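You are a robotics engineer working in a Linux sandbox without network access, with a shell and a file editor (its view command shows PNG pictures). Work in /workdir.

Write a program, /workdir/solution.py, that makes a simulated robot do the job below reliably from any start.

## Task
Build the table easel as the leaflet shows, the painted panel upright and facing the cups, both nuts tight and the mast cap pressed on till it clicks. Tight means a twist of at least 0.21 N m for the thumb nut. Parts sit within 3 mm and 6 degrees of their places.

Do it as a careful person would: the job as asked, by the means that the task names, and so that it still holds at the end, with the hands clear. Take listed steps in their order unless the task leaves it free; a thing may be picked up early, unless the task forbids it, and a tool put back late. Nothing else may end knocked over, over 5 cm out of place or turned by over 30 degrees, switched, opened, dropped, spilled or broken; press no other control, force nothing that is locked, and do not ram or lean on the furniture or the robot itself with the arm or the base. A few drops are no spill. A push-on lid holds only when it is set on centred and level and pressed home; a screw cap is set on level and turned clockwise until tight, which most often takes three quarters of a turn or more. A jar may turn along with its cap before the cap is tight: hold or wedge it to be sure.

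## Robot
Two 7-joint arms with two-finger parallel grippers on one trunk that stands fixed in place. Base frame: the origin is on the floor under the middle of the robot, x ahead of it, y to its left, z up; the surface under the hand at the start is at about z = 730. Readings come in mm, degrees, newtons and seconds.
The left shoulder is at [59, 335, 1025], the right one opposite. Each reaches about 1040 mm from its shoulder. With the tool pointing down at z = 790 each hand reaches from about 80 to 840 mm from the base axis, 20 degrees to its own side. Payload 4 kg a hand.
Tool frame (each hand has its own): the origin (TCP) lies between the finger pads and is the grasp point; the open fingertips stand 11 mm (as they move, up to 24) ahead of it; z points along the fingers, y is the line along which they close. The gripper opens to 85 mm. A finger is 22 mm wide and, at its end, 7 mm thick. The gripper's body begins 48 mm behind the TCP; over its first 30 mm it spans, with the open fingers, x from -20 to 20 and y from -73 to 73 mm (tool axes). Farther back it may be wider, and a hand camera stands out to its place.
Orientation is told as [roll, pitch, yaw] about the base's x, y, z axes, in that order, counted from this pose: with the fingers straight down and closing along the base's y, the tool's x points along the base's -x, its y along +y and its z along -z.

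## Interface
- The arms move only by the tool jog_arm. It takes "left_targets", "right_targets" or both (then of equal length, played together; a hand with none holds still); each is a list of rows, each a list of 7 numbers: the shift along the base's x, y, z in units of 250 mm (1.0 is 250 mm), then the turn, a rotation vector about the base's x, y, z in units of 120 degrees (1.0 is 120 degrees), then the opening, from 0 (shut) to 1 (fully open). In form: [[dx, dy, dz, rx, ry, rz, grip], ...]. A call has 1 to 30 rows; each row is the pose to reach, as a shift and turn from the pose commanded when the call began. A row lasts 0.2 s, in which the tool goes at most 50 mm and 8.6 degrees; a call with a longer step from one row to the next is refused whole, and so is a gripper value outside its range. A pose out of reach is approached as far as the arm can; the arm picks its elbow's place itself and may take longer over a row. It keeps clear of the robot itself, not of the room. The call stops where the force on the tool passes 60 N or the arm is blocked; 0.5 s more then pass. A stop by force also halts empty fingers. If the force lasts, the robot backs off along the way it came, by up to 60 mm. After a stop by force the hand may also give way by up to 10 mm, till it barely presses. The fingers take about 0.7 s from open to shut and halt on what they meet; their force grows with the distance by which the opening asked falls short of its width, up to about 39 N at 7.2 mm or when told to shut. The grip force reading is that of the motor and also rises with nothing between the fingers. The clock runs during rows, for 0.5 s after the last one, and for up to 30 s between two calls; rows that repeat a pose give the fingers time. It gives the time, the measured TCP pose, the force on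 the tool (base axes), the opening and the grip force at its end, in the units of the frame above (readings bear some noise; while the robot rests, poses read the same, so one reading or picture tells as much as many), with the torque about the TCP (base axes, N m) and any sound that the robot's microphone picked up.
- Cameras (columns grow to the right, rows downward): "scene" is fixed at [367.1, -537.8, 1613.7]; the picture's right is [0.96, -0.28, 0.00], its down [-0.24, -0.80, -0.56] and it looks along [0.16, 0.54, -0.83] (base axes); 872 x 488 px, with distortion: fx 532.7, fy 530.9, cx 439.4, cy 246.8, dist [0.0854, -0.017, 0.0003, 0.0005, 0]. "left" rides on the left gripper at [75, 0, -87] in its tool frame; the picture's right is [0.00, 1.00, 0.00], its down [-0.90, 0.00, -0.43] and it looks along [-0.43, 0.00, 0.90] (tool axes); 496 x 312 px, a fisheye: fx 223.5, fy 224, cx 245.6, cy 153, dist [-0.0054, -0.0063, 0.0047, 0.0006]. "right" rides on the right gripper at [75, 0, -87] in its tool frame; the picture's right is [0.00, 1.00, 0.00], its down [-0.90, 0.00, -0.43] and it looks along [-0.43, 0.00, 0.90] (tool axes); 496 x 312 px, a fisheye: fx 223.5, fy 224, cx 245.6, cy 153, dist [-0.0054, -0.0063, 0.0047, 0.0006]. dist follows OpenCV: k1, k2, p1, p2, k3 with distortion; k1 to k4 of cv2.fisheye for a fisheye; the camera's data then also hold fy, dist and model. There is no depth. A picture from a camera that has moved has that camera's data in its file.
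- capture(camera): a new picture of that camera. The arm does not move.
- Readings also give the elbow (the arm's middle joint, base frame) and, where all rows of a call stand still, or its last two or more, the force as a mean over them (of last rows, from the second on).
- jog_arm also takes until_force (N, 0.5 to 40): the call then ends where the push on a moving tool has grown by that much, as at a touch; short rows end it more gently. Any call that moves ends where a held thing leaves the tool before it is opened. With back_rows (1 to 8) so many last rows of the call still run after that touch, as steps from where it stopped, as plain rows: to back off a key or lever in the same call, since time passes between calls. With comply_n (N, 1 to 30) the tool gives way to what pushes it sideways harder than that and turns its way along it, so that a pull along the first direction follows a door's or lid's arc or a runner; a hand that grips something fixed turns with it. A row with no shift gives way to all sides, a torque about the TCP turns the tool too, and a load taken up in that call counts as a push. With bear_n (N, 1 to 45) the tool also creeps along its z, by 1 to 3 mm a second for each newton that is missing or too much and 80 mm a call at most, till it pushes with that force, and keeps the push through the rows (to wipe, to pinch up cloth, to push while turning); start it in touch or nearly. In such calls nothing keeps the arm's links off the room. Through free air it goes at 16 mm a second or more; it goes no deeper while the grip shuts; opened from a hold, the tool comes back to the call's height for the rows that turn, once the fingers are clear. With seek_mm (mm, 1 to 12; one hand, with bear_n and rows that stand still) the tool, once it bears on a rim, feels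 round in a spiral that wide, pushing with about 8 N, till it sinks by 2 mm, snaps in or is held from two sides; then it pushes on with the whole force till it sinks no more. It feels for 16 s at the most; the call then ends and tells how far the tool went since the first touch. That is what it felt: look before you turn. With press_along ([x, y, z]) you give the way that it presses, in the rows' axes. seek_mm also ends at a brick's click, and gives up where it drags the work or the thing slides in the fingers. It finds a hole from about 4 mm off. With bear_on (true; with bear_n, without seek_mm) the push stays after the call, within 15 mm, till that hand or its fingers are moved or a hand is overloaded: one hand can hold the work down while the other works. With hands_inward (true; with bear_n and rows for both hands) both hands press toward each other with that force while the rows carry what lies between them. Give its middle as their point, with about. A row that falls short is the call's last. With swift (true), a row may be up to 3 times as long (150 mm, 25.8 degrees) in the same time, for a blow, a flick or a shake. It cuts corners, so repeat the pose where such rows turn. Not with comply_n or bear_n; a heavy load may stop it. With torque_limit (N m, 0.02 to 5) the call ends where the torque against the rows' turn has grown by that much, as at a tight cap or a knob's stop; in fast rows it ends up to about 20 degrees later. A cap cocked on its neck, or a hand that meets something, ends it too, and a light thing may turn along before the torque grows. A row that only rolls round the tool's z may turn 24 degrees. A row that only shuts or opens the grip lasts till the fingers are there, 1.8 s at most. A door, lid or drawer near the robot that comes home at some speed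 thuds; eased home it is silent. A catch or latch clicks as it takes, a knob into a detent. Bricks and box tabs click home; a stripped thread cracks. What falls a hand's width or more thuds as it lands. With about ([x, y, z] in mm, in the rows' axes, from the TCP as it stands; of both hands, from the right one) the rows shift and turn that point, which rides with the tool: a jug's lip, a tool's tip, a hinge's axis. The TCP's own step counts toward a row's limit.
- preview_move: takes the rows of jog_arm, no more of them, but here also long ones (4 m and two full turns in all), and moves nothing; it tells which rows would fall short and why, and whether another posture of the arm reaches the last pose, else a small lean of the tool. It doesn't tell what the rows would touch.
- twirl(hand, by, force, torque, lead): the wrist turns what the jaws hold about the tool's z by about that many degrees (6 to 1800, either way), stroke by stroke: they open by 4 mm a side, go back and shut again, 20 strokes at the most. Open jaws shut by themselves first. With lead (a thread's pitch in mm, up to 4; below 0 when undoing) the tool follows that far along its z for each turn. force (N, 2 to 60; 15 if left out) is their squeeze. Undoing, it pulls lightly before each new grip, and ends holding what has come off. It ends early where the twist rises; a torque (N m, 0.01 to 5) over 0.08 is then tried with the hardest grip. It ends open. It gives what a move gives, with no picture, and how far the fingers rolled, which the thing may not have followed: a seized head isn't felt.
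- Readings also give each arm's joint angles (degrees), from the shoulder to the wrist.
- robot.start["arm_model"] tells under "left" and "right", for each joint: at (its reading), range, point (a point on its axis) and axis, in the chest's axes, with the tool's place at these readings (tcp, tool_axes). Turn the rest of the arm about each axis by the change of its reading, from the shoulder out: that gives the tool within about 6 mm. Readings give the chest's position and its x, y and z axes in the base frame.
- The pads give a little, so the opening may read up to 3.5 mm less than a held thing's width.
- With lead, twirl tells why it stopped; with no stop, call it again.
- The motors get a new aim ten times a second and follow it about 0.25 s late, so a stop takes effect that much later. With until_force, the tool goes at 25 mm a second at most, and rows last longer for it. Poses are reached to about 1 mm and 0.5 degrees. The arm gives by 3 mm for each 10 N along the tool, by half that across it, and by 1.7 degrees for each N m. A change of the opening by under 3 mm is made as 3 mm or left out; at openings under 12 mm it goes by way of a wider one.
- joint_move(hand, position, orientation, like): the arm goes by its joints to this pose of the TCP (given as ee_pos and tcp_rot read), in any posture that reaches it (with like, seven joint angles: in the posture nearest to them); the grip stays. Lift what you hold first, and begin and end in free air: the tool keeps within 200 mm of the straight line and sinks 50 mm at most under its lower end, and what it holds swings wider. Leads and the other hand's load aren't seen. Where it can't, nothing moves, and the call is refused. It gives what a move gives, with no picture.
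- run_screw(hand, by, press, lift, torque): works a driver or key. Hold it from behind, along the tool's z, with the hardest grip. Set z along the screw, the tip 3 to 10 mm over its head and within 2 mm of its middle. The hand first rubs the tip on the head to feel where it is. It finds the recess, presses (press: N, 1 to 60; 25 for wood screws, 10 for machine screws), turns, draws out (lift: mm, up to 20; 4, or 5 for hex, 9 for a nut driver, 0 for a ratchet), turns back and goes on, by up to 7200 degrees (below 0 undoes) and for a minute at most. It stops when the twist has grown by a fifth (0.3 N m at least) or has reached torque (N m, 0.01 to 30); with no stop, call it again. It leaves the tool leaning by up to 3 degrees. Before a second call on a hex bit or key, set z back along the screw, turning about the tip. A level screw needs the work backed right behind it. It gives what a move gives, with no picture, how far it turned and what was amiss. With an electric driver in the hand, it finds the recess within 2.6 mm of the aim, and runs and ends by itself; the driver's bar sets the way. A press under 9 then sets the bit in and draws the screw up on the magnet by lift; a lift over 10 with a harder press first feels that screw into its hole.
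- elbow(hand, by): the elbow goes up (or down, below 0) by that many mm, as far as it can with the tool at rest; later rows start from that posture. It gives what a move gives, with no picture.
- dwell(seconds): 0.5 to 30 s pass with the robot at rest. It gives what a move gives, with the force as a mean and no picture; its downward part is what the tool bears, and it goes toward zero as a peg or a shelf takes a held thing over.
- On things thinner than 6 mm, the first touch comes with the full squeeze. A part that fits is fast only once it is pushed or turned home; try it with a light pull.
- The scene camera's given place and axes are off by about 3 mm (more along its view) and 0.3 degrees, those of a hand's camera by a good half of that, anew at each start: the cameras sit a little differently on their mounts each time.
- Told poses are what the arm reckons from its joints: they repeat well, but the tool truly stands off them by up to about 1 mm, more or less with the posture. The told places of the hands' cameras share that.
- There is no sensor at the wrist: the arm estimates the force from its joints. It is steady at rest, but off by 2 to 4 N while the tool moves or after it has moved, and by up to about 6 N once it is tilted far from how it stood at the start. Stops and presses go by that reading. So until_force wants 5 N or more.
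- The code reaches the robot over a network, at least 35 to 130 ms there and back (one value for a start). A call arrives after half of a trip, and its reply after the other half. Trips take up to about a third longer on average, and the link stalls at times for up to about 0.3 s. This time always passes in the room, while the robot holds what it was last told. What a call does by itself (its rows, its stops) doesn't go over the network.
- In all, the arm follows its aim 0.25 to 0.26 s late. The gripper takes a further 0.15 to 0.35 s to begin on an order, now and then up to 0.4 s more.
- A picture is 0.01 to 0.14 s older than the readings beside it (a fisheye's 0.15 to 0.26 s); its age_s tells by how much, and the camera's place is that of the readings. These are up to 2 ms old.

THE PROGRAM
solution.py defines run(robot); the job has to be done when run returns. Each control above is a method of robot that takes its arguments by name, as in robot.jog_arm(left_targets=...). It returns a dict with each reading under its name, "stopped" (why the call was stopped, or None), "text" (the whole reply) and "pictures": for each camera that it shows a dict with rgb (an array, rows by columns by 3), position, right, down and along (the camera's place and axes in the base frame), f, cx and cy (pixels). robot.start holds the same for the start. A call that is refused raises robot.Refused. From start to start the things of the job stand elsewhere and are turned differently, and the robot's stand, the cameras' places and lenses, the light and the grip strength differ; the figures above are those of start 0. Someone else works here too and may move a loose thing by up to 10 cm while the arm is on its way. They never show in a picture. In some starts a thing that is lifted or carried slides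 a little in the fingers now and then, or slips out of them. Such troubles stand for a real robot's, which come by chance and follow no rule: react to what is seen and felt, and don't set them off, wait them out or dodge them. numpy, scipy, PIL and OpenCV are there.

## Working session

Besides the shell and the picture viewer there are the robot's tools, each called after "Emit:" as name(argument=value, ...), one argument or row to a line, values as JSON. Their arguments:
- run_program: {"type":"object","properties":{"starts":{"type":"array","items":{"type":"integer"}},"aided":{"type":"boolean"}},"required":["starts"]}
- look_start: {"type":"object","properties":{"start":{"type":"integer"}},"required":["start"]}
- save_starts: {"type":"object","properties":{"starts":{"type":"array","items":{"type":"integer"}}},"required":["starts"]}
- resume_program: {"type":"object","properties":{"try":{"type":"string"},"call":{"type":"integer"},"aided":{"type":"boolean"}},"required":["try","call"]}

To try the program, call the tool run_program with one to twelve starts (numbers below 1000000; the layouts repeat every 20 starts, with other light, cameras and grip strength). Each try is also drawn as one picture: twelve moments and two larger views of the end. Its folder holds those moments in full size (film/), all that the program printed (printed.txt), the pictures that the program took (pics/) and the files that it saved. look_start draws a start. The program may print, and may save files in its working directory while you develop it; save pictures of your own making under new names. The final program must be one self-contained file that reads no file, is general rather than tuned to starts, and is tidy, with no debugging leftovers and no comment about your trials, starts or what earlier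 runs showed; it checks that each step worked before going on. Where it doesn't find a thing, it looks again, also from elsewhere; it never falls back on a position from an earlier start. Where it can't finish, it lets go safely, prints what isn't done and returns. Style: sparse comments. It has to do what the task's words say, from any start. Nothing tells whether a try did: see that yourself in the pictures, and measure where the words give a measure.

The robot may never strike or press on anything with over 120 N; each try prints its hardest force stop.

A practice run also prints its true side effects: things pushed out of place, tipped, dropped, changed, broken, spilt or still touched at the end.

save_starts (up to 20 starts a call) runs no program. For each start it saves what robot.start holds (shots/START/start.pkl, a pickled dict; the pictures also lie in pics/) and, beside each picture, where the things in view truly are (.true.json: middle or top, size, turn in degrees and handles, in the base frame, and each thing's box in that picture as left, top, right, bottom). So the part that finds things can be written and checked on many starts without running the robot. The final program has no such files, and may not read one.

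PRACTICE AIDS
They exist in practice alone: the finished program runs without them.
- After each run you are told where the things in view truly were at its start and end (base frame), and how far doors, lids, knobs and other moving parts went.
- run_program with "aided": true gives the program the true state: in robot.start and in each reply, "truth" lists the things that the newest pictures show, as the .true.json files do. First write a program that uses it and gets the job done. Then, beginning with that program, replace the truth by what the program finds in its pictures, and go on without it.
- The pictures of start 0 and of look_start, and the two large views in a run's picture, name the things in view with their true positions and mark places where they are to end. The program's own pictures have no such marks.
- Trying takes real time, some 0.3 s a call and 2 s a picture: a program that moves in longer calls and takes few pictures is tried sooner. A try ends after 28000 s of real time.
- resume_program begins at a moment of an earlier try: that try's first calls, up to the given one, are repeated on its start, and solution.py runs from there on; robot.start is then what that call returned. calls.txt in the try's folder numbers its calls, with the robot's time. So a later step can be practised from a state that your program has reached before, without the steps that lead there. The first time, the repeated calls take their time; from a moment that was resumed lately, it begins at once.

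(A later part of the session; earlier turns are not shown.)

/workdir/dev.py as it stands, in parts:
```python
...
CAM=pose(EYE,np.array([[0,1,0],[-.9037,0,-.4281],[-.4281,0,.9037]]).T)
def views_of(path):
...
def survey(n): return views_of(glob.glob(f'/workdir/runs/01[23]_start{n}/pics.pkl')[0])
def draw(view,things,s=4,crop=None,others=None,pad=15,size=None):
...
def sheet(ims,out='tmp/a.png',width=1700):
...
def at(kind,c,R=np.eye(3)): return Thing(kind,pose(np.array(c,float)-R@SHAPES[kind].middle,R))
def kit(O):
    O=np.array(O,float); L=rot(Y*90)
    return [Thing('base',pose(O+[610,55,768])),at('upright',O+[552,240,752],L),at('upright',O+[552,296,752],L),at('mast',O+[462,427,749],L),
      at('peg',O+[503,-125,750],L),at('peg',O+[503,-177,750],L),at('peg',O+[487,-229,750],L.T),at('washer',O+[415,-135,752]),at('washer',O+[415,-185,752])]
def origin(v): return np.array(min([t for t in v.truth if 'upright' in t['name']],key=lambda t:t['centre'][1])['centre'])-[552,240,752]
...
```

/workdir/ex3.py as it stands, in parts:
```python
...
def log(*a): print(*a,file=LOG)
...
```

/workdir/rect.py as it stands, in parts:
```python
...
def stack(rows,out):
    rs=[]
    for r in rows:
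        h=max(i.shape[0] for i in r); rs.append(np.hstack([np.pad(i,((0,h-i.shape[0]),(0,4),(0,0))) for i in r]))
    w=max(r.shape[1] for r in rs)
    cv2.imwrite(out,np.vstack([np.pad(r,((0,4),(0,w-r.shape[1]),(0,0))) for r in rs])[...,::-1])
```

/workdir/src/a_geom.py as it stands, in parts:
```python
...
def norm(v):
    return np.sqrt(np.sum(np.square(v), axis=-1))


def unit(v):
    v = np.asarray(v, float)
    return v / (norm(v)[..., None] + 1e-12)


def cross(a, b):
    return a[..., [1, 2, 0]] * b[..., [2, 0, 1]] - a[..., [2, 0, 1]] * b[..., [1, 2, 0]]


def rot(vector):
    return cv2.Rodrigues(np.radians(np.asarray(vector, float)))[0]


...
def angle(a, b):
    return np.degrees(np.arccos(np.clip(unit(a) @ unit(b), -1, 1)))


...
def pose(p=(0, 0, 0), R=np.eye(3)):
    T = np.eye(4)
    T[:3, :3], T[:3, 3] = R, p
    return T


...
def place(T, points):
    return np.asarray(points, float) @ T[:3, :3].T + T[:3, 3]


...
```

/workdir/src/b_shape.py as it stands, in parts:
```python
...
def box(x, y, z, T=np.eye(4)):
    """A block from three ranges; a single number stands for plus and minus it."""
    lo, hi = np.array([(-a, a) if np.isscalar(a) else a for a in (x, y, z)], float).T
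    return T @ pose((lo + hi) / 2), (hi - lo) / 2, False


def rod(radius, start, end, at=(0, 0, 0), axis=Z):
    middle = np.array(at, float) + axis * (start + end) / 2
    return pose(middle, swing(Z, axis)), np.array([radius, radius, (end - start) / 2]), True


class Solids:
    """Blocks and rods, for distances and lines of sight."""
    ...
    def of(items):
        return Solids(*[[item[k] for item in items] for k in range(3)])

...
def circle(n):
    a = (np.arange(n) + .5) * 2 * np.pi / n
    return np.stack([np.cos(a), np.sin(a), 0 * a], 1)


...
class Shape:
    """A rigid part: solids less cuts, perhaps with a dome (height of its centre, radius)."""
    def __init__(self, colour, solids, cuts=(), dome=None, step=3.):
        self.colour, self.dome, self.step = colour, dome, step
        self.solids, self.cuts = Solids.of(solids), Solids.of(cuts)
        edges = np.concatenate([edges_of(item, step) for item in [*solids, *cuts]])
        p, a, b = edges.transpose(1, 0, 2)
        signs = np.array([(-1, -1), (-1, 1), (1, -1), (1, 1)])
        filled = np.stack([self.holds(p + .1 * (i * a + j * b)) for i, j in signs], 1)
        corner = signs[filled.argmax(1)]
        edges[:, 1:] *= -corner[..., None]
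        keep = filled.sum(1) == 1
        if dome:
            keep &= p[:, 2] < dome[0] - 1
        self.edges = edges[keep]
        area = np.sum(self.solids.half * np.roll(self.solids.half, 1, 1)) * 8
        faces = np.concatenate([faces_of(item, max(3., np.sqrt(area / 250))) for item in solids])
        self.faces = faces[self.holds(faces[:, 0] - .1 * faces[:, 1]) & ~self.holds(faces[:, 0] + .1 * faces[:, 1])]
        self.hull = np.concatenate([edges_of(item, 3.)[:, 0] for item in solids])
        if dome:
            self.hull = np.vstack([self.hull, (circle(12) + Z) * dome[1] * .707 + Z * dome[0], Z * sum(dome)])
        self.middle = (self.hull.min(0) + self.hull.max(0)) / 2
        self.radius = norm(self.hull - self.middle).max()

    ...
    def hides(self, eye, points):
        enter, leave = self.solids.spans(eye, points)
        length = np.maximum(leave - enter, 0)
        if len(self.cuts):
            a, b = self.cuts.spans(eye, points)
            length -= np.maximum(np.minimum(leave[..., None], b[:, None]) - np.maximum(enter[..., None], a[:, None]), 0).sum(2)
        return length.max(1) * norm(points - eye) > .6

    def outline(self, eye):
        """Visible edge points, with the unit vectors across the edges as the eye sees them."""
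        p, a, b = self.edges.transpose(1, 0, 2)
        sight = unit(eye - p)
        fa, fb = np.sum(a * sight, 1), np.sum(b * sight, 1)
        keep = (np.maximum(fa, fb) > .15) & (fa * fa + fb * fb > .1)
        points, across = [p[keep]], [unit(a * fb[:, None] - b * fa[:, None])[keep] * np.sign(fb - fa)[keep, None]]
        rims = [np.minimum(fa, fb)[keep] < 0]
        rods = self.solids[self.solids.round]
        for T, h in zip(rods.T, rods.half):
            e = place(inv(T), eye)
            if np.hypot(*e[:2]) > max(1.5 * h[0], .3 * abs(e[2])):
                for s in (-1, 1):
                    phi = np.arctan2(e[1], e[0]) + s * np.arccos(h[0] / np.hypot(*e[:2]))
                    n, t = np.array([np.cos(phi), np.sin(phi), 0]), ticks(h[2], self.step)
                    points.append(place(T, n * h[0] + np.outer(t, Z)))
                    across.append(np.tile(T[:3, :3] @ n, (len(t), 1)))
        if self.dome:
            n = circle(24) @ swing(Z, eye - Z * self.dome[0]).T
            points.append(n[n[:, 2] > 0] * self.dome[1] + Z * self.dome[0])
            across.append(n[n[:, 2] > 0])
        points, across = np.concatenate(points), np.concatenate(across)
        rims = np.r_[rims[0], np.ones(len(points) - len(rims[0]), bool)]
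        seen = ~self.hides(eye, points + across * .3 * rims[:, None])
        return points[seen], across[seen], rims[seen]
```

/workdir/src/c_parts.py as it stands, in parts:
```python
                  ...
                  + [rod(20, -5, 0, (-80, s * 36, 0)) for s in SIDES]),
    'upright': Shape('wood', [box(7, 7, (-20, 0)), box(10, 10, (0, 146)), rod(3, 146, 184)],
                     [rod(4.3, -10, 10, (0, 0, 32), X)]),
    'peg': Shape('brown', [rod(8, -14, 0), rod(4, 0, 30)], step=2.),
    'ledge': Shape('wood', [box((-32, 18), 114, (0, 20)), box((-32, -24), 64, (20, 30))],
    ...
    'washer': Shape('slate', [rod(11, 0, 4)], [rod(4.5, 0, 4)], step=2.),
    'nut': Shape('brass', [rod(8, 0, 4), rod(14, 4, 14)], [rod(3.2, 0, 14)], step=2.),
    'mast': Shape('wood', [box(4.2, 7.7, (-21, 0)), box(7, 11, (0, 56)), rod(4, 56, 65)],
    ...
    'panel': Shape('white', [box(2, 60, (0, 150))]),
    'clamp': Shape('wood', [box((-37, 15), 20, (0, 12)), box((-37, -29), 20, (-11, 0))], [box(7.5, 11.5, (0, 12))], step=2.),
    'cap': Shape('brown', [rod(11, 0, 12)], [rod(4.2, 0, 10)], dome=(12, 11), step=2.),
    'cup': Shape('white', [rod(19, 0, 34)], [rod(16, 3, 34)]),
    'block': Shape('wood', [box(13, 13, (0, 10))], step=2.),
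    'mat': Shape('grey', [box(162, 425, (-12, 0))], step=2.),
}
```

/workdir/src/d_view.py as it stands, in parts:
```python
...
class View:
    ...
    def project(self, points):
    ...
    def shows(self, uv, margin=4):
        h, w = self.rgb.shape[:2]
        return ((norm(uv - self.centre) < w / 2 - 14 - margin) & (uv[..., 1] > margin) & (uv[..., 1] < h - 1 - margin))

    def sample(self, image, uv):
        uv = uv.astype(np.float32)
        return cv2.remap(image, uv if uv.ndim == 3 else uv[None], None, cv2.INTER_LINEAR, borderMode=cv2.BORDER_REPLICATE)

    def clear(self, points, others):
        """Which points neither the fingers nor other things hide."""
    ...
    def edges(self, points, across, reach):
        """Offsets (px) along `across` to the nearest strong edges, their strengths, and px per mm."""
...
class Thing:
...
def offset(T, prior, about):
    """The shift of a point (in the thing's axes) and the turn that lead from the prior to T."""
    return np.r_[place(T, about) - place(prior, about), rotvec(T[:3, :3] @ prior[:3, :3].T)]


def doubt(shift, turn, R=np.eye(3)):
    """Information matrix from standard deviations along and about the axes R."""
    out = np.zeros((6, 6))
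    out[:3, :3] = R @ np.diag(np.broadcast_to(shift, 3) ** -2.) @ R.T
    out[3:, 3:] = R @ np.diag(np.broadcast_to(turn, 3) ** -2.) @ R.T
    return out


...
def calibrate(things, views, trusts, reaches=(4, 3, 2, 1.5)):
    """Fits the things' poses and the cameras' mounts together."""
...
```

View /workdir/tmp/a.png

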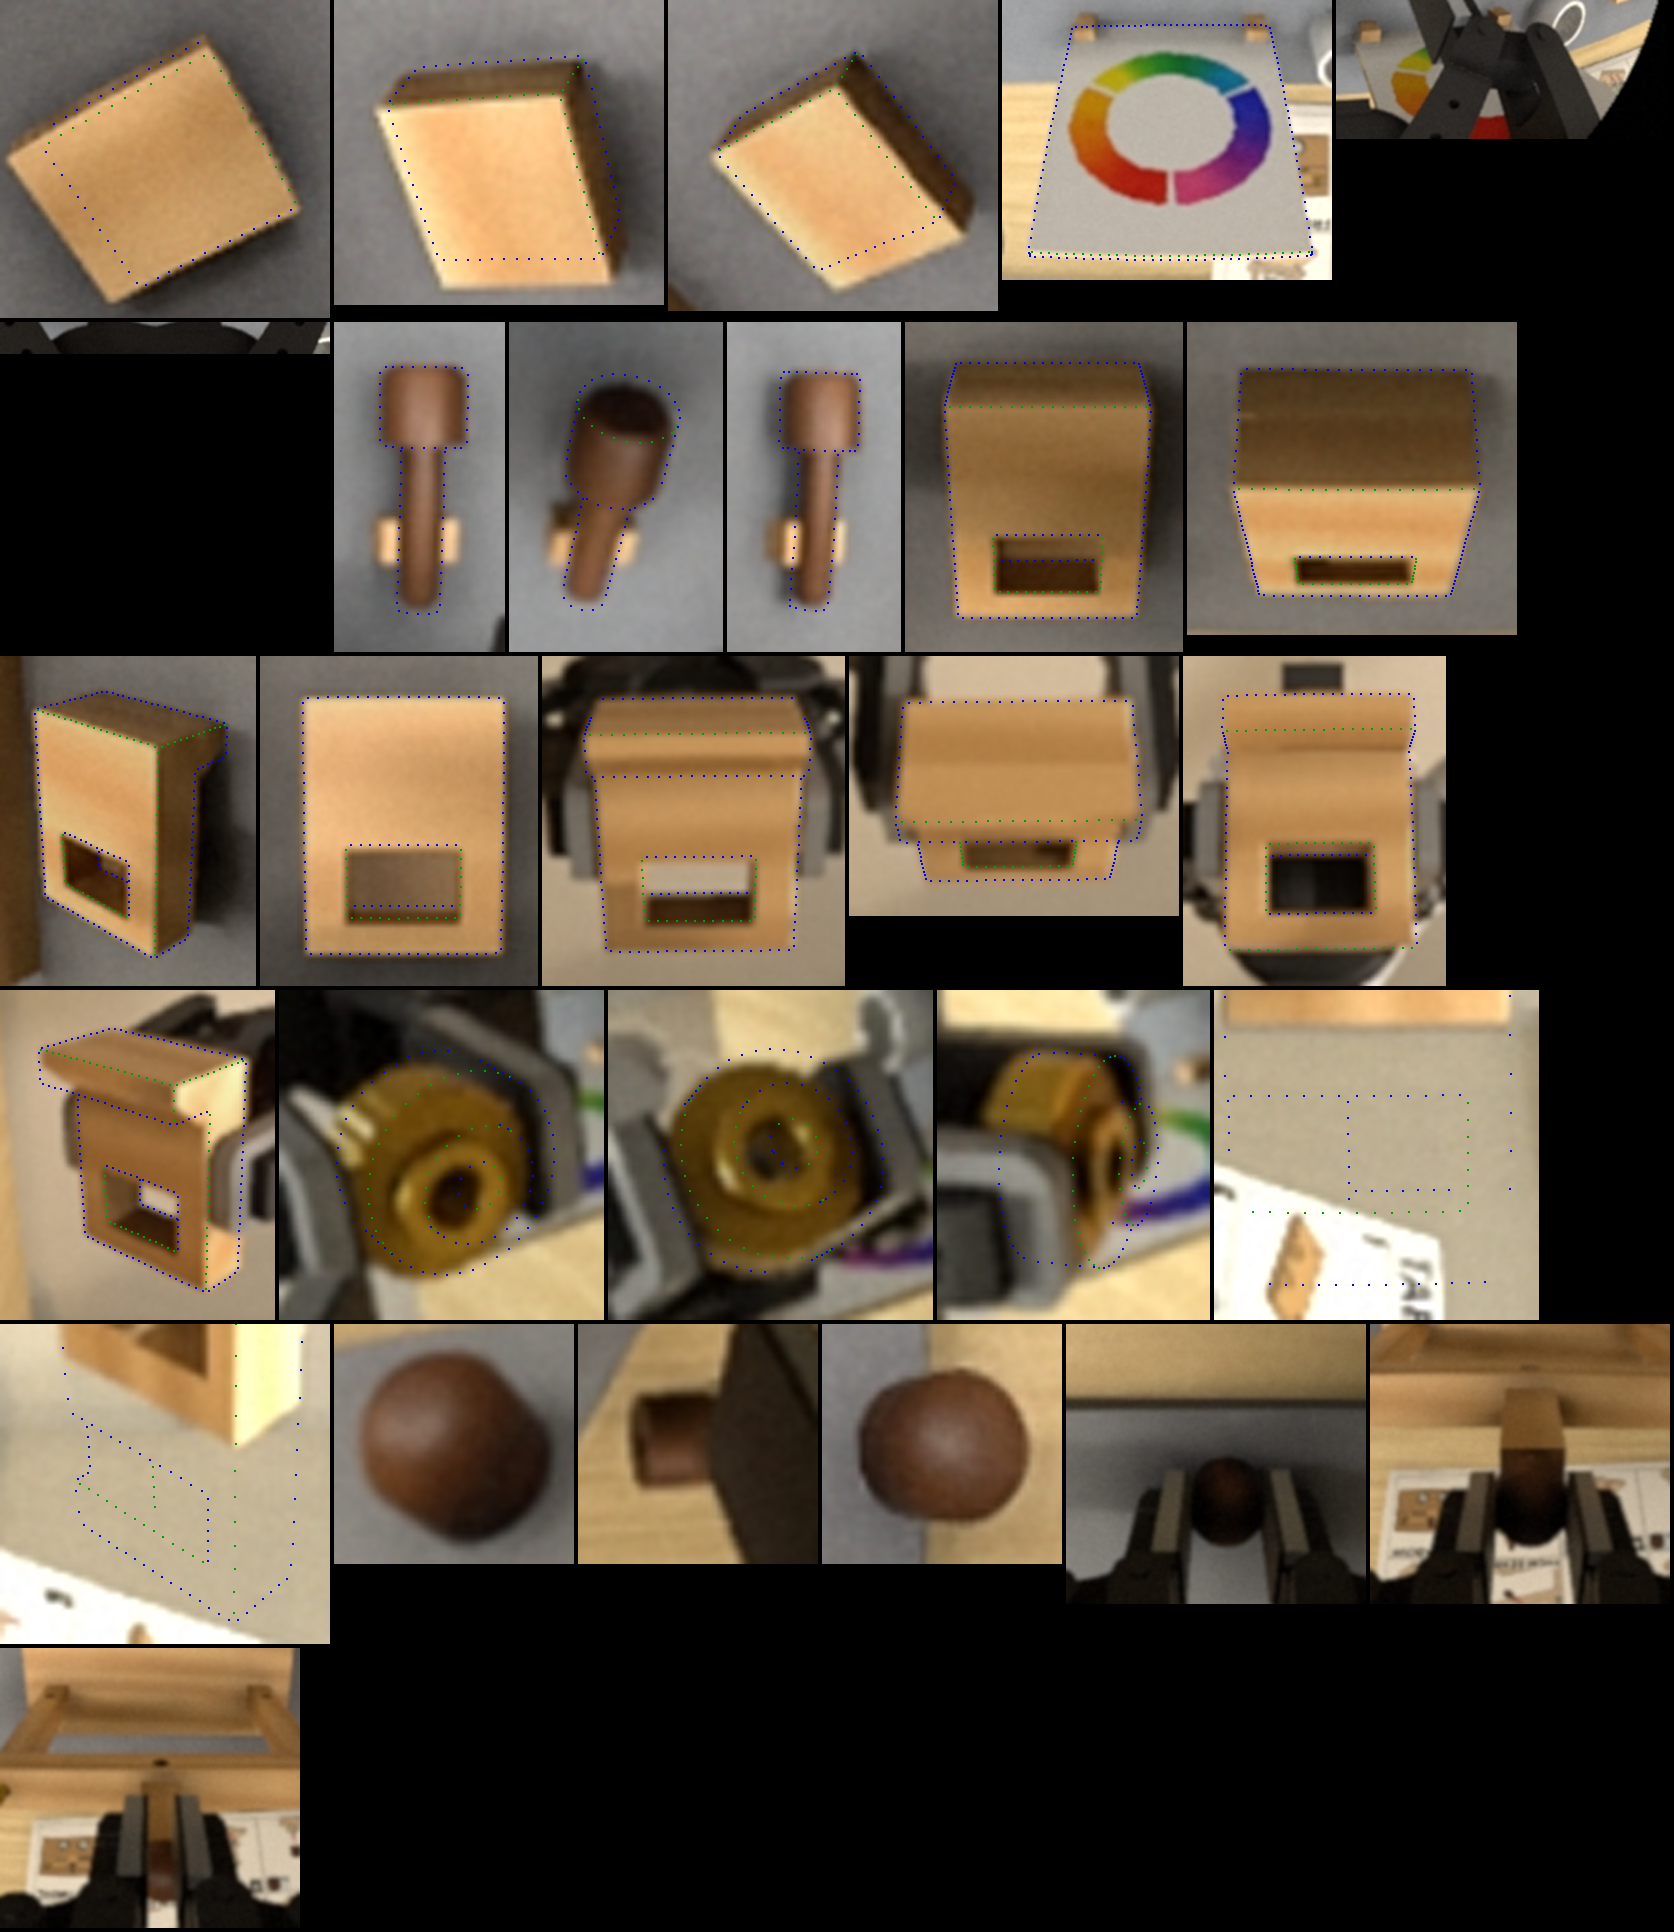

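```bash
cd /workdir && python - <<'E'
s=open('src/c_parts.py').read()
s=s.replace("[box((-37, 15), 20, (0, 12)), box((-37, -29), 20, (-11, 0))]","[box((-38, 14), 20, (0, 12)), box((-38, -30), 20, (-11, 0))]")
s=s.replace("[box(13, 13, (0, 10))]","[box(15, 13, (0, 10.5))]")
s=s.replace("[rod(8, 0, 4), rod(14, 4, 14)], [rod(3.2, 0, 14)]","[rod(7, 0, 3), rod(13.6, 3, 14)], [rod(3.9, 0, 14)]")
s=s.replace("[rod(8, -14, 0), rod(4, 0, 30)]","[rod(7.8, -14, 0), rod(4, 0, 29.3)]")
s=s.replace("rod(3, 146, 184)","rod(3.5, 146, 184)")
open('src/c_parts.py','w').write(s)
E
cat > t3.py <<'E'
from dev import *
ims=[]
for n in (0,5,9,14,4):
    V=survey(n); O=origin(V[0]); T=kit(O)
    calibrate(T,V,[doubt(.1,.1)]*len(T),(6,4,3,2,1.5))
    print(n,[offset(v.mount.error,np.eye(4),np.zeros(3)) for v in V[:2]])
    out=[]
    for name,P,a in (('x0',[[365,y,742] for y in range(-300,450,10)],-X),('x1',[[690,y,742] for y in range(-150,450,10)],X),('y0',[[x,-370,742] for x in range(380,680,5)],-Y),('y1',[[x,480,742] for x in range(380,680,5)],Y)):
        P=np.array(P,float)+O; r=[]
        for v in V:
            k=v.shows(v.project(P),14)&v.clear(P,T)&(norm(P-v.T[:3,3])<380)
            if k.any(): f,s,sc=v.edges(P[k],np.tile(a,(k.sum(),1)),12); r+=list((f/sc)[s>12])
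        out.append((name,round(float(np.median(r)),1),len(r)))
    print(out)
    if n in (0,9):
        ims+=[V[i].rgb[:300] for i in (8,9,12)]
    if n==5:
        c=np.array([350,346,753.]); 
        for v in sorted(V,key=lambda v:-angle(v.T[:3,3]-c,Z)):
            u=v.project(c)
            if v.shows(u,12) and v.clear(c[None],T)[0] and norm(v.T[:3,3]-c)<480:
                ims.append(draw(v,[at('cap',c)],size=200,pad=6)); print(round(angle(v.T[:3,3]-c,Z)),end=' ')
sheet(ims,width=1520)
E
python t3.py
```

```text
0 [array([ 1.05,  0.09,  3.4 , -0.05,  0.05, -0.06]), array([-0.58, -0.48,  2.88, -0.04, -0.03, -0.16])]
[('x0', -10.2, 263), ('x1', 13.9, 162), ('y0', 4.7, 166), ('y1', 4.1, 163)]
5 [array([-1.94, -0.27,  2.97, -0.24, -0.07, -0.17]), array([-0.99,  1.21, -0.49, -0.25, -0.18, -0.21])]
[('x0', -10.4, 244), ('x1', 14.1, 158), ('y0', 4.8, 161), ('y1', 3.8, 109)]
43 25 21 17 9 [array([1.11, 0.34, 1.51, 0.07, 0.07, 0.07]), array([-0.1 , -0.03,  1.87,  0.01,  0.17, -0.05])]
[('x0', -10.3, 271), ('x1', 13.9, 157), ('y0', 4.6, 184), ('y1', 4.9, 133)]
14 [array([ 3.08, -0.22,  3.79, -0.05,  0.03, -0.46]), array([ 0.49,  1.6 , -1.03,  0.04,  0.25, -0.17])]
[('x0', -9.8, 270), ('x1', 13.9, 163), ('y0', 4.9, 144), ('y1', 3.8, 166)]
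4 [array([ 1.62,  0.14,  2.89, -0.06, -0.06,  0.  ]), array([-0.03,  0.73, -1.09, -0.07,  0.04,  0.17])]
[('x0', -10.2, 228), ('x1', 13.8, 162), ('y0', 4.8, 164), ('y1', 3.9, 159)]
```

View /workdir/tmp/a.png

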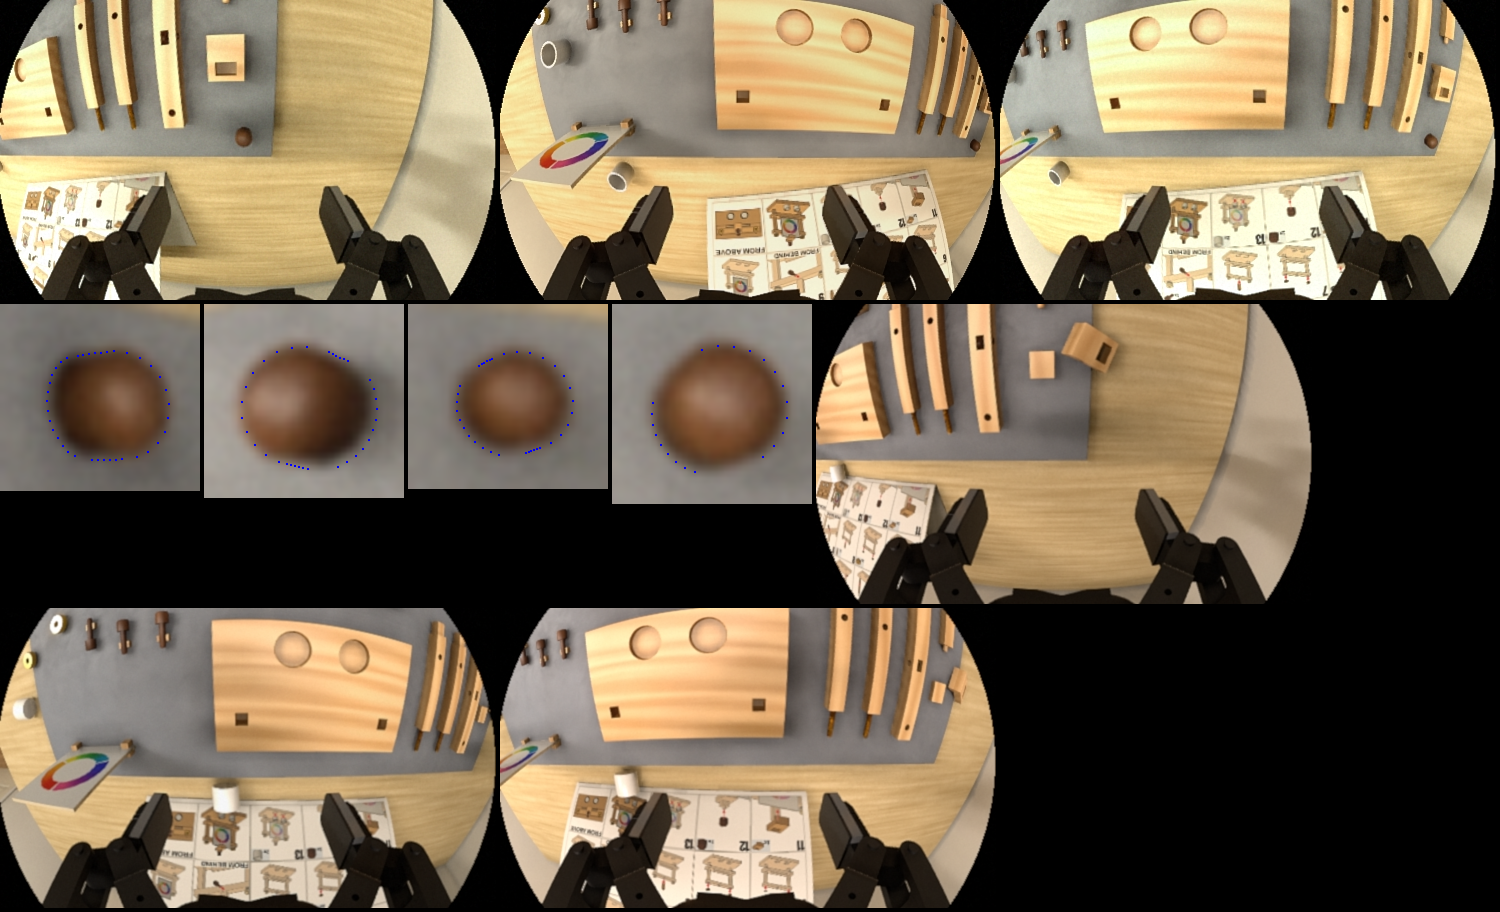

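```bash
cd /workdir && python - <<'E'
s=open('src/c_parts.py').read()
s=s.replace("[box(162, 425, (-12, 0))]","[box(165, 430, (-12, 0))]")
s=s.replace("[rod(11, 0, 12)], [rod(4.2, 0, 10)], dome=(12, 11)","[rod(9.5, 0, 8)], [rod(4.2, 0, 8)], dome=(11.5, 10.8)")
open('src/c_parts.py','w').write(s)
s=open('src/b_shape.py').read()
s=s.replace("keep &= p[:, 2] < dome[0] - 1","keep &= p[:, 2] < dome[0] / 2")
s=s.replace("""            self.hull = np.vstack([self.hull, (circle(12) + Z) * dome[1] * .707 + Z * dome[0], Z * sum(dome)])
""","""            n = unit(np.vstack([circle(12) + Z * k for k in (0, .6, 2)]))
            self.faces = np.concatenate([self.faces, np.stack([n * dome[1] + Z * dome[0], n], 1)])
            self.hull = np.vstack([self.hull, n * dome[1] + Z * dome[0], Z * sum(dome)])
        self.bulk = Solids.of([rod(dome[1], 0, sum(dome) - 1)]) if dome else self.solids
""")
s=s.replace("""            points.append(n[n[:, 2] > 0] * self.dome[1] + Z * self.dome[0])
            across.append(n[n[:, 2] > 0])
""","""            n = n[n[:, 2] > -.35]
            points.append(n * self.dome[1] + Z * self.dome[0])
            across.append(n)
""")
s=s.replace("""        return length.max(1) * norm(points - eye) > .6
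""","""        hidden = length.max(1) * norm(points - eye) > .6
        if self.dome:
            to, sight = Z * self.dome[0] - eye, unit(points - eye)
            hidden |= (norm(cross(sight, to)) < self.dome[1] - .5) & (norm(points - eye) > sight @ to)
        return hidden
""")
open('src/b_shape.py','w').write(s)
E
cat > t4.py <<'E'
from dev import *
import collections
D=collections.defaultdict(list)
for n in range(20):
    V=survey(n); O=origin(V[0]); T=kit(O); mat=Thing('mat',pose(O+[540,55,742]))
    calibrate(T,V,[doubt(.1,.1)]*len(T),(6,4,3,2))
    seen={}
    for v in V:
        for t in v.truth or []: seen[t['name'],tuple(t['centre'])]=t
    for t in seen.values():
        k=t['name'].split()[-1]
        if k in('nut','cup','cap') and (t['tilt']<2 or k!='cup'): T.append(at(k,t['centre']))
        if k=='panel': T.append(at(k,t['centre'],rot(-Y*3)))
    g=np.array([[x,y,742] for x in range(385,700,15) for y in range(-365,480,15)])+O
    tb=np.array([[x,y,730] for x in range(385,700,10) for y in (-400,-420,-440,520,540,560)])+O
    for v in V[2:]:
        def px(P): return v.sample(v.rgb,v.project(P))[0].astype(float) if len(P) else np.zeros((0,3))
        k=v.shows(v.project(g))&v.clear(g,T); c=px(g[k]); c=c[np.abs(np.log((c[:,0]+5)/(c[:,2]+5)))<.3]; ref=np.median(c,0)
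        D['ref'].append(np.r_[n,ref])
        f=lambda c:np.log((c+8)/(ref+8))
        D['grey'].append(f(c[::5])); k=v.shows(v.project(tb))&v.clear(tb,T); D['table'].append(f(px(tb[k])[::2]))
        for t in T:
            if norm(t.middle-v.T[:3,3])>330: continue
            P=place(t.T,t.shape.faces[:,0]); N=t.shape.faces[:,1]@t.T[:3,:3].T; s=unit(v.T[:3,3]-P)
            k=(np.sum(N*s,1)>.6)&v.shows(v.project(P)); P=P[k]+N[k]*.3
            if len(P): P=P[v.clear(P,T)]
            D[t.kind if t.shape.colour!='wood' else 'wood'].append(f(px(P)[::3 if t.shape.colour=='wood' else 1]))
r=np.array(D.pop('ref')); print([ (int(n),r[r[:,0]==n][::4,1:].astype(int).tolist()) for n in range(0,20,4)])
im=np.full((700,1500,3),255,np.uint8)
col={'grey':(120,120,120),'table':(0,200,0),'wood':(255,140,0),'nut':(200,200,0),'cup':(0,200,255),'panel':(200,0,200),'peg':(150,0,0),'cap':(255,0,0),'washer':(0,0,200)}
for k in col:
    if not D[k]: continue
    F=np.concatenate(D[k]); L=F[:,1]; a=F[:,0]-F[:,1]; b=F[:,1]-F[:,2]
    print(k,len(F),'L',np.percentile(L,[5,25,50,75,95]),'a',np.percentile(a,[5,25,50,75,95]),'b',np.percentile(b,[5,25,50,75,95]))
    for i in np.random.permutation(len(F))[:2500]:
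        cv2.circle(im,(int(100+b[i]*450),int(600-a[i]*800)),1,col[k],-1); cv2.circle(im,(int(850+(a[i]+b[i])*400),int(250-L[i]*250)),1,col[k],-1)
sheet([im])
E
python t4.py
```

```text
[(0, [[158, 158, 148], [146, 143, 133], [139, 138, 127]]), (4, [[117, 109, 102], [139, 128, 120], [120, 110, 102]]), (8, [[137, 125, 114], [142, 129, 117], [129, 118, 107]]), (12, [[133, 127, 119], [143, 136, 128], [124, 118, 110]]), (16, [[138, 134, 129], [129, 124, 121], [121, 117, 112]])]
grey 16902 L [-0.37 -0.11  0.    0.08  0.2 ] a [-0.02 -0.01  0.    0.01  0.04] b [-0.02 -0.01  0.    0.01  0.05]
table 7777 L [0.   0.21 0.31 0.38 0.45] a [0.03 0.12 0.13 0.14 0.17] b [0.27 0.3  0.31 0.33 0.37]
wood 6064 L [-0.23  0.21  0.33  0.42  0.56] a [0.02 0.14 0.21 0.23 0.28] b [0.23 0.29 0.34 0.38 0.48]
nut 6009 L [-0.55 -0.12  0.2   0.44  0.57] a [-0.05  0.    0.16  0.24  0.31] b [-0.02  0.29  0.58  0.85  1.15]
cup 1310 L [0.21 0.35 0.41 0.46 0.53] a [-0.05 -0.02  0.    0.02  0.04] b [-0.02  0.01  0.04  0.06  0.09]
panel 393 L [-0.43 -0.22  0.1   0.24  0.33] a [0.05 0.1  0.11 0.14 0.17] b [0.1  0.21 0.22 0.29 0.37]
peg 8995 L [-1.26 -0.85 -0.59 -0.4  -0.19] a [0.18 0.24 0.29 0.34 0.42] b [0.12 0.18 0.24 0.33 0.44]
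cap 97 L [-1.39 -1.17 -0.82 -0.59 -0.34] a [0.24 0.34 0.38 0.44 0.49] b [0.17 0.31 0.38 0.42 0.47]
washer 5935 L [-0.63 -0.45 -0.3  -0.23 -0.13] a [0.01 0.02 0.04 0.08 0.12] b [0.   0.02 0.03 0.07 0.15]<string>:385: RuntimeWarning: invalid value encountered in divide
```

View /workdir/tmp/a.png

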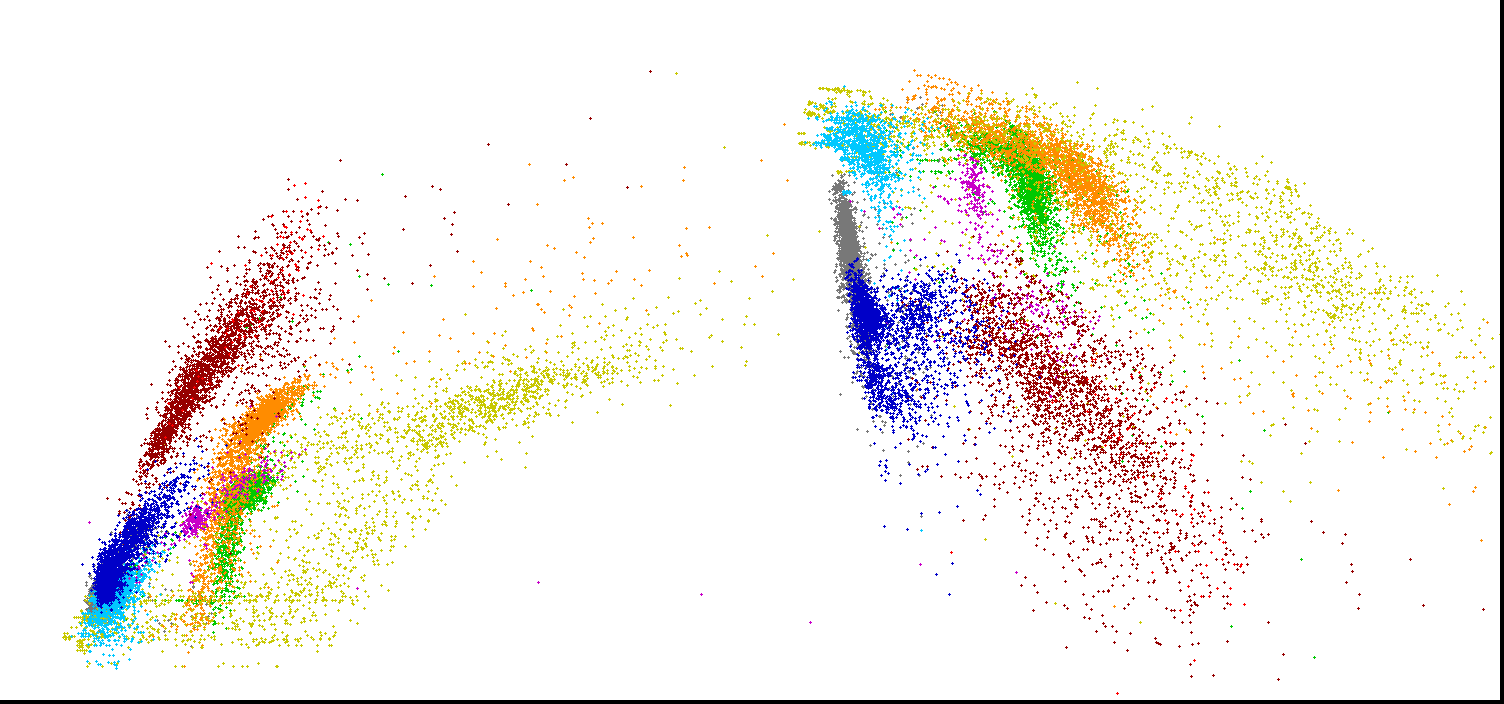

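```bash
cd /workdir && cat > t5.py <<'E'
from dev import *
def pads(w):
    t=tip(w); return Shape('black',[box(11,(w/2,w/2+7),(t-37.5,t),pose(R=rot(Z*(90-90*s)))) for s in SIDES],step=1.5)
ims=[]
def show(v,w):
    SHAPES['pads']=pads(w); t=Thing('pads',v.tool); keep=v.fingers; v.fingers=Solids.of([]); g=v.rgb; v.rgb=(255*(g/255.)**.6).astype(np.uint8)
    ims.append(draw(v,[t],s=4.2,pad=8)); v.fingers=keep; v.rgb=g
V=survey(5); O=origin(V[0]); T=kit(O); calibrate(T,V,[doubt(.1,.1)]*len(T),(6,4,3,2,1.5))
show(V[2],85.2); show(V[3],85.2)
W=views_of('runs/011_start5/pics.pkl')
for v in W:
    v.mount=V[0].mount if v.hand=='left' else V[1].mount
print([(v.hand,v.width) for v in W])
for i in (0,1,2,3): show(W[i],W[i].width)
sheet(ims,width=1900)
E
python t5.py
```

```text
[('left', 26.0), ('right', 22.0), ('right', 37.5), ('right', 27.9), ('right', 27.9), ('right', 0.0), ('right', 42.8)]
```

View /workdir/tmp/a.png

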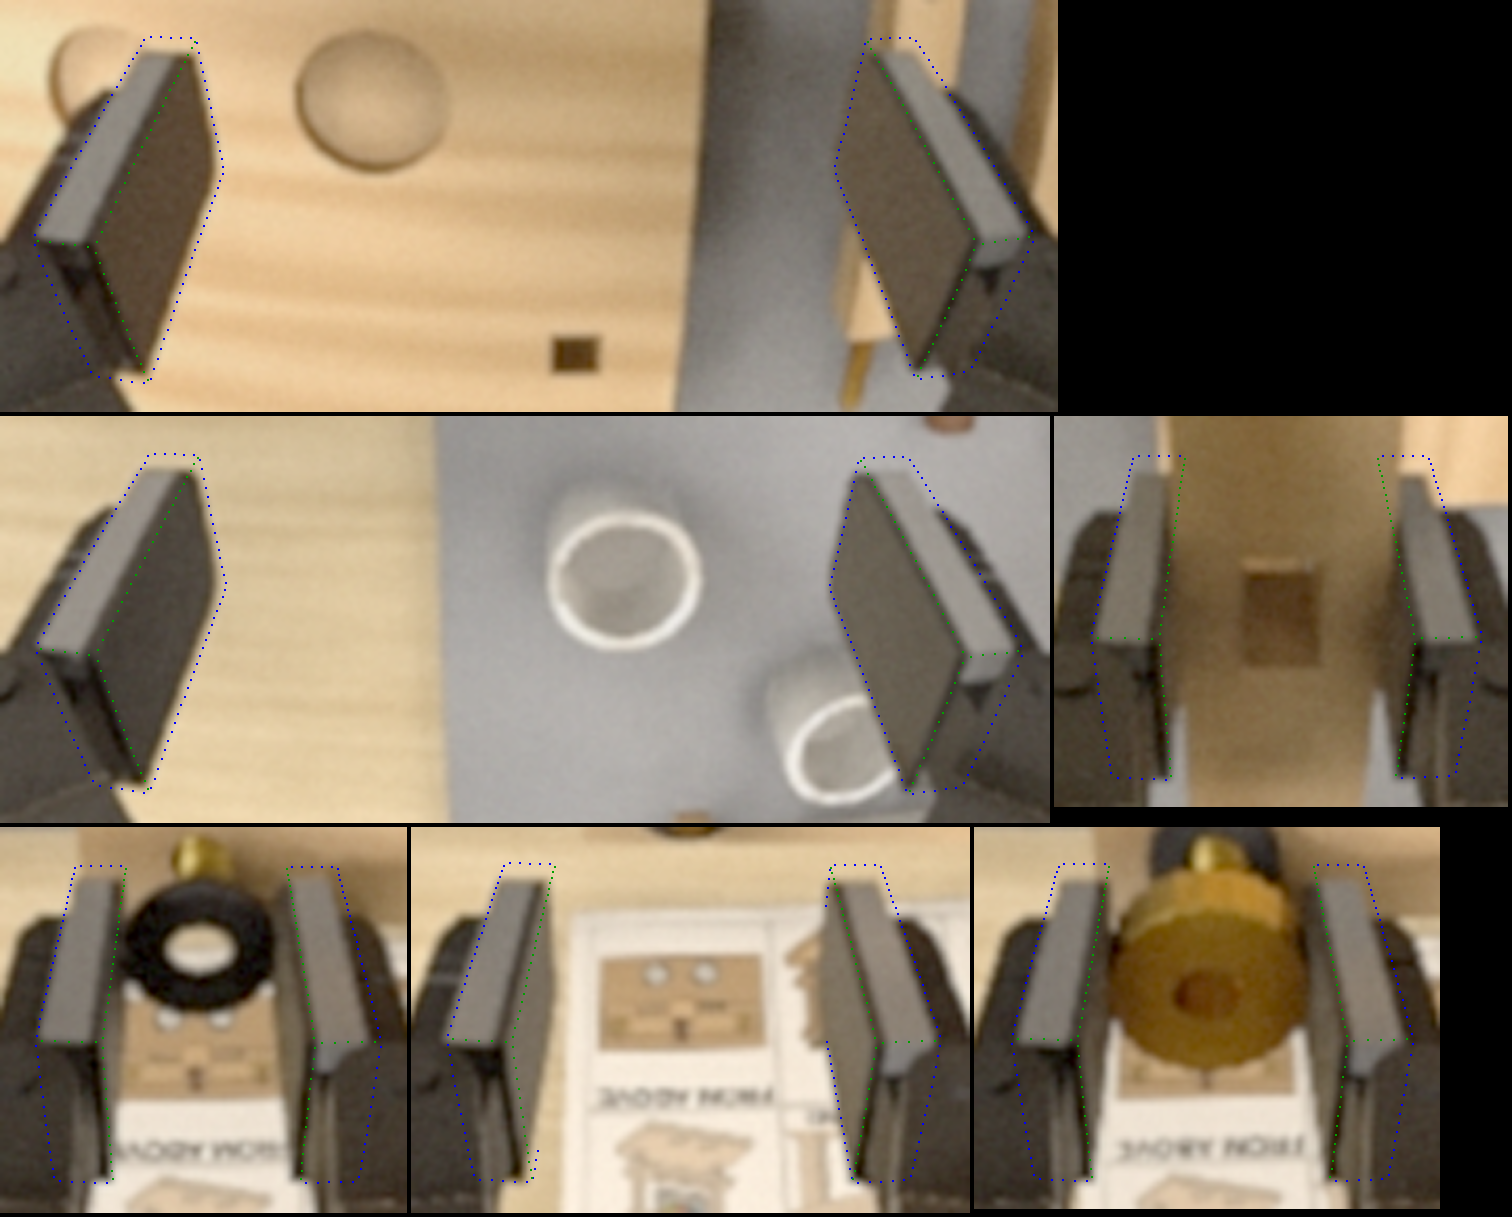

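```bash
cd /workdir && cat > t5.py <<'E'
from dev import *
from scipy.optimize import least_squares
def marks(w,p):
    hx,dy,th,dt=p; t=tip(w)+dt; P=[];A=[]
    for s in SIDES:
        y=w/2+dy
        for u in np.linspace(.25,.75,3): P.append([hx,s*(y+th*u),t]); A.append([.7,0,.7])
        for u in np.linspace(-.8,.8,6): P.append([hx*u,s*y,t]); A.append([0,-s,.4])
        for u in np.linspace(3,28,6): P.append([-hx,s*y,t-u]); A.append([0,-s,0])
        for u in np.linspace(1.5,6,3): P.append([hx,s*(y+th),t-u]); A.append([0,s,0])
    P=np.array(P); A=np.array(A,float)
    tang=np.array(([Y]*3+[X]*6+[Z]*9)*2); m=unit(cross(P-EYE,tang)); return P,m*np.sign(np.sum(m*A,1))[:,None]
S=[]
for n in range(20):
    V=survey(n); O=origin(V[0]); T=kit(O)+[Thing('mat',pose(O+[540,55,742]))]; calibrate(T,V,[doubt(.1,.1)]*len(T),(6,4,3,2,1.5)); S+= [V[0::2],V[1::2]]
p=np.array([10.6,.2,6.5,-1.8])
for it in range(3):
    obs=[]
    for vs in S:
        P,A=marks(85.2,p); F=[];
        for v in vs:
            f,s,k=v.edges(place(v.tool,P),A@v.tool[:3,:3].T,4); F.append(np.where(s>8,f/k,np.nan))
        obs.append(np.nanmedian(F,0))
    obs=np.array(obs); P0=P.copy()
    r=least_squares(lambda q:np.sum((marks(85.2,q)[0]-P0)*A,1)-np.nanmedian(obs,0),p); p=r.x; print(p,r.fun)
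J=A[:,:]; d=[]
for o in obs:
    k=np.isfinite(o); d.append(np.linalg.lstsq(A[k],o[k],rcond=None)[0])
d=np.array(d)@CAM[:3,:3]; print('finger offset in cam axes: mean',d[0::2].mean(0),d[1::2].mean(0),'sd',d.std(0))
m=np.array([offset(vs[0].mount.error,np.eye(4),np.zeros(3)) for vs in S]); print('mount mean',m[0::2].mean(0),m[1::2].mean(0),'sd',m.std(0))
print(np.corrcoef(d.T,m[:,:3].T)[:3,3:].diagonal())
E
python t5.py 2>&1 | grep -v Warn
```

```text
[ 9.69 -0.48  7.95 -1.33] [ 0.06 -0.04 -0.06  0.19 -0.19 -0.3  -0.27 -0.27 -0.2  -0.1  -0.16 -0.19 -0.18 -0.17 -0.2   0.2   0.13  0.13  0.08  0.04 -0.08  0.61  0.12  0.06  0.06  0.03  0.16  0.16  0.16  0.11  0.2
  0.19  0.18 -0.   -0.23 -0.23]
[ 9.62 -0.49  8.05 -1.26] [ 0.03 -0.02 -0.11  0.1  -0.19 -0.25 -0.24 -0.22 -0.21 -0.02 -0.2  -0.2  -0.17 -0.21 -0.23  0.19  0.14  0.16  0.08  0.09 -0.07  0.51  0.11  0.12  0.1   0.05  0.12  0.28  0.13  0.12  0.16
  0.16  0.17 -0.09 -0.2  -0.2 ]
[ 9.61 -0.49  8.06 -1.25] [ 0.03 -0.03 -0.1   0.08 -0.18 -0.25 -0.23 -0.22 -0.21 -0.02 -0.2  -0.2  -0.18 -0.21 -0.23  0.19  0.14  0.17  0.09  0.07 -0.07  0.5   0.11  0.13  0.1   0.05  0.11  0.3   0.13  0.11  0.16
  0.16  0.18 -0.1  -0.2  -0.2 ]
finger offset in cam axes: mean [ 0.18 -0.05 -0.01] [0.18 0.   0.01] sd [0.36 0.3  0.3 ]
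mount mean [ 1.03 -0.45  1.02 -0.11  0.01 -0.06] [ 0.34 -0.05 -0.25 -0.09 -0.01 -0.01] sd [1.14 0.91 2.09 0.11 0.1  0.13]
[0.53 0.26 0.22]
```

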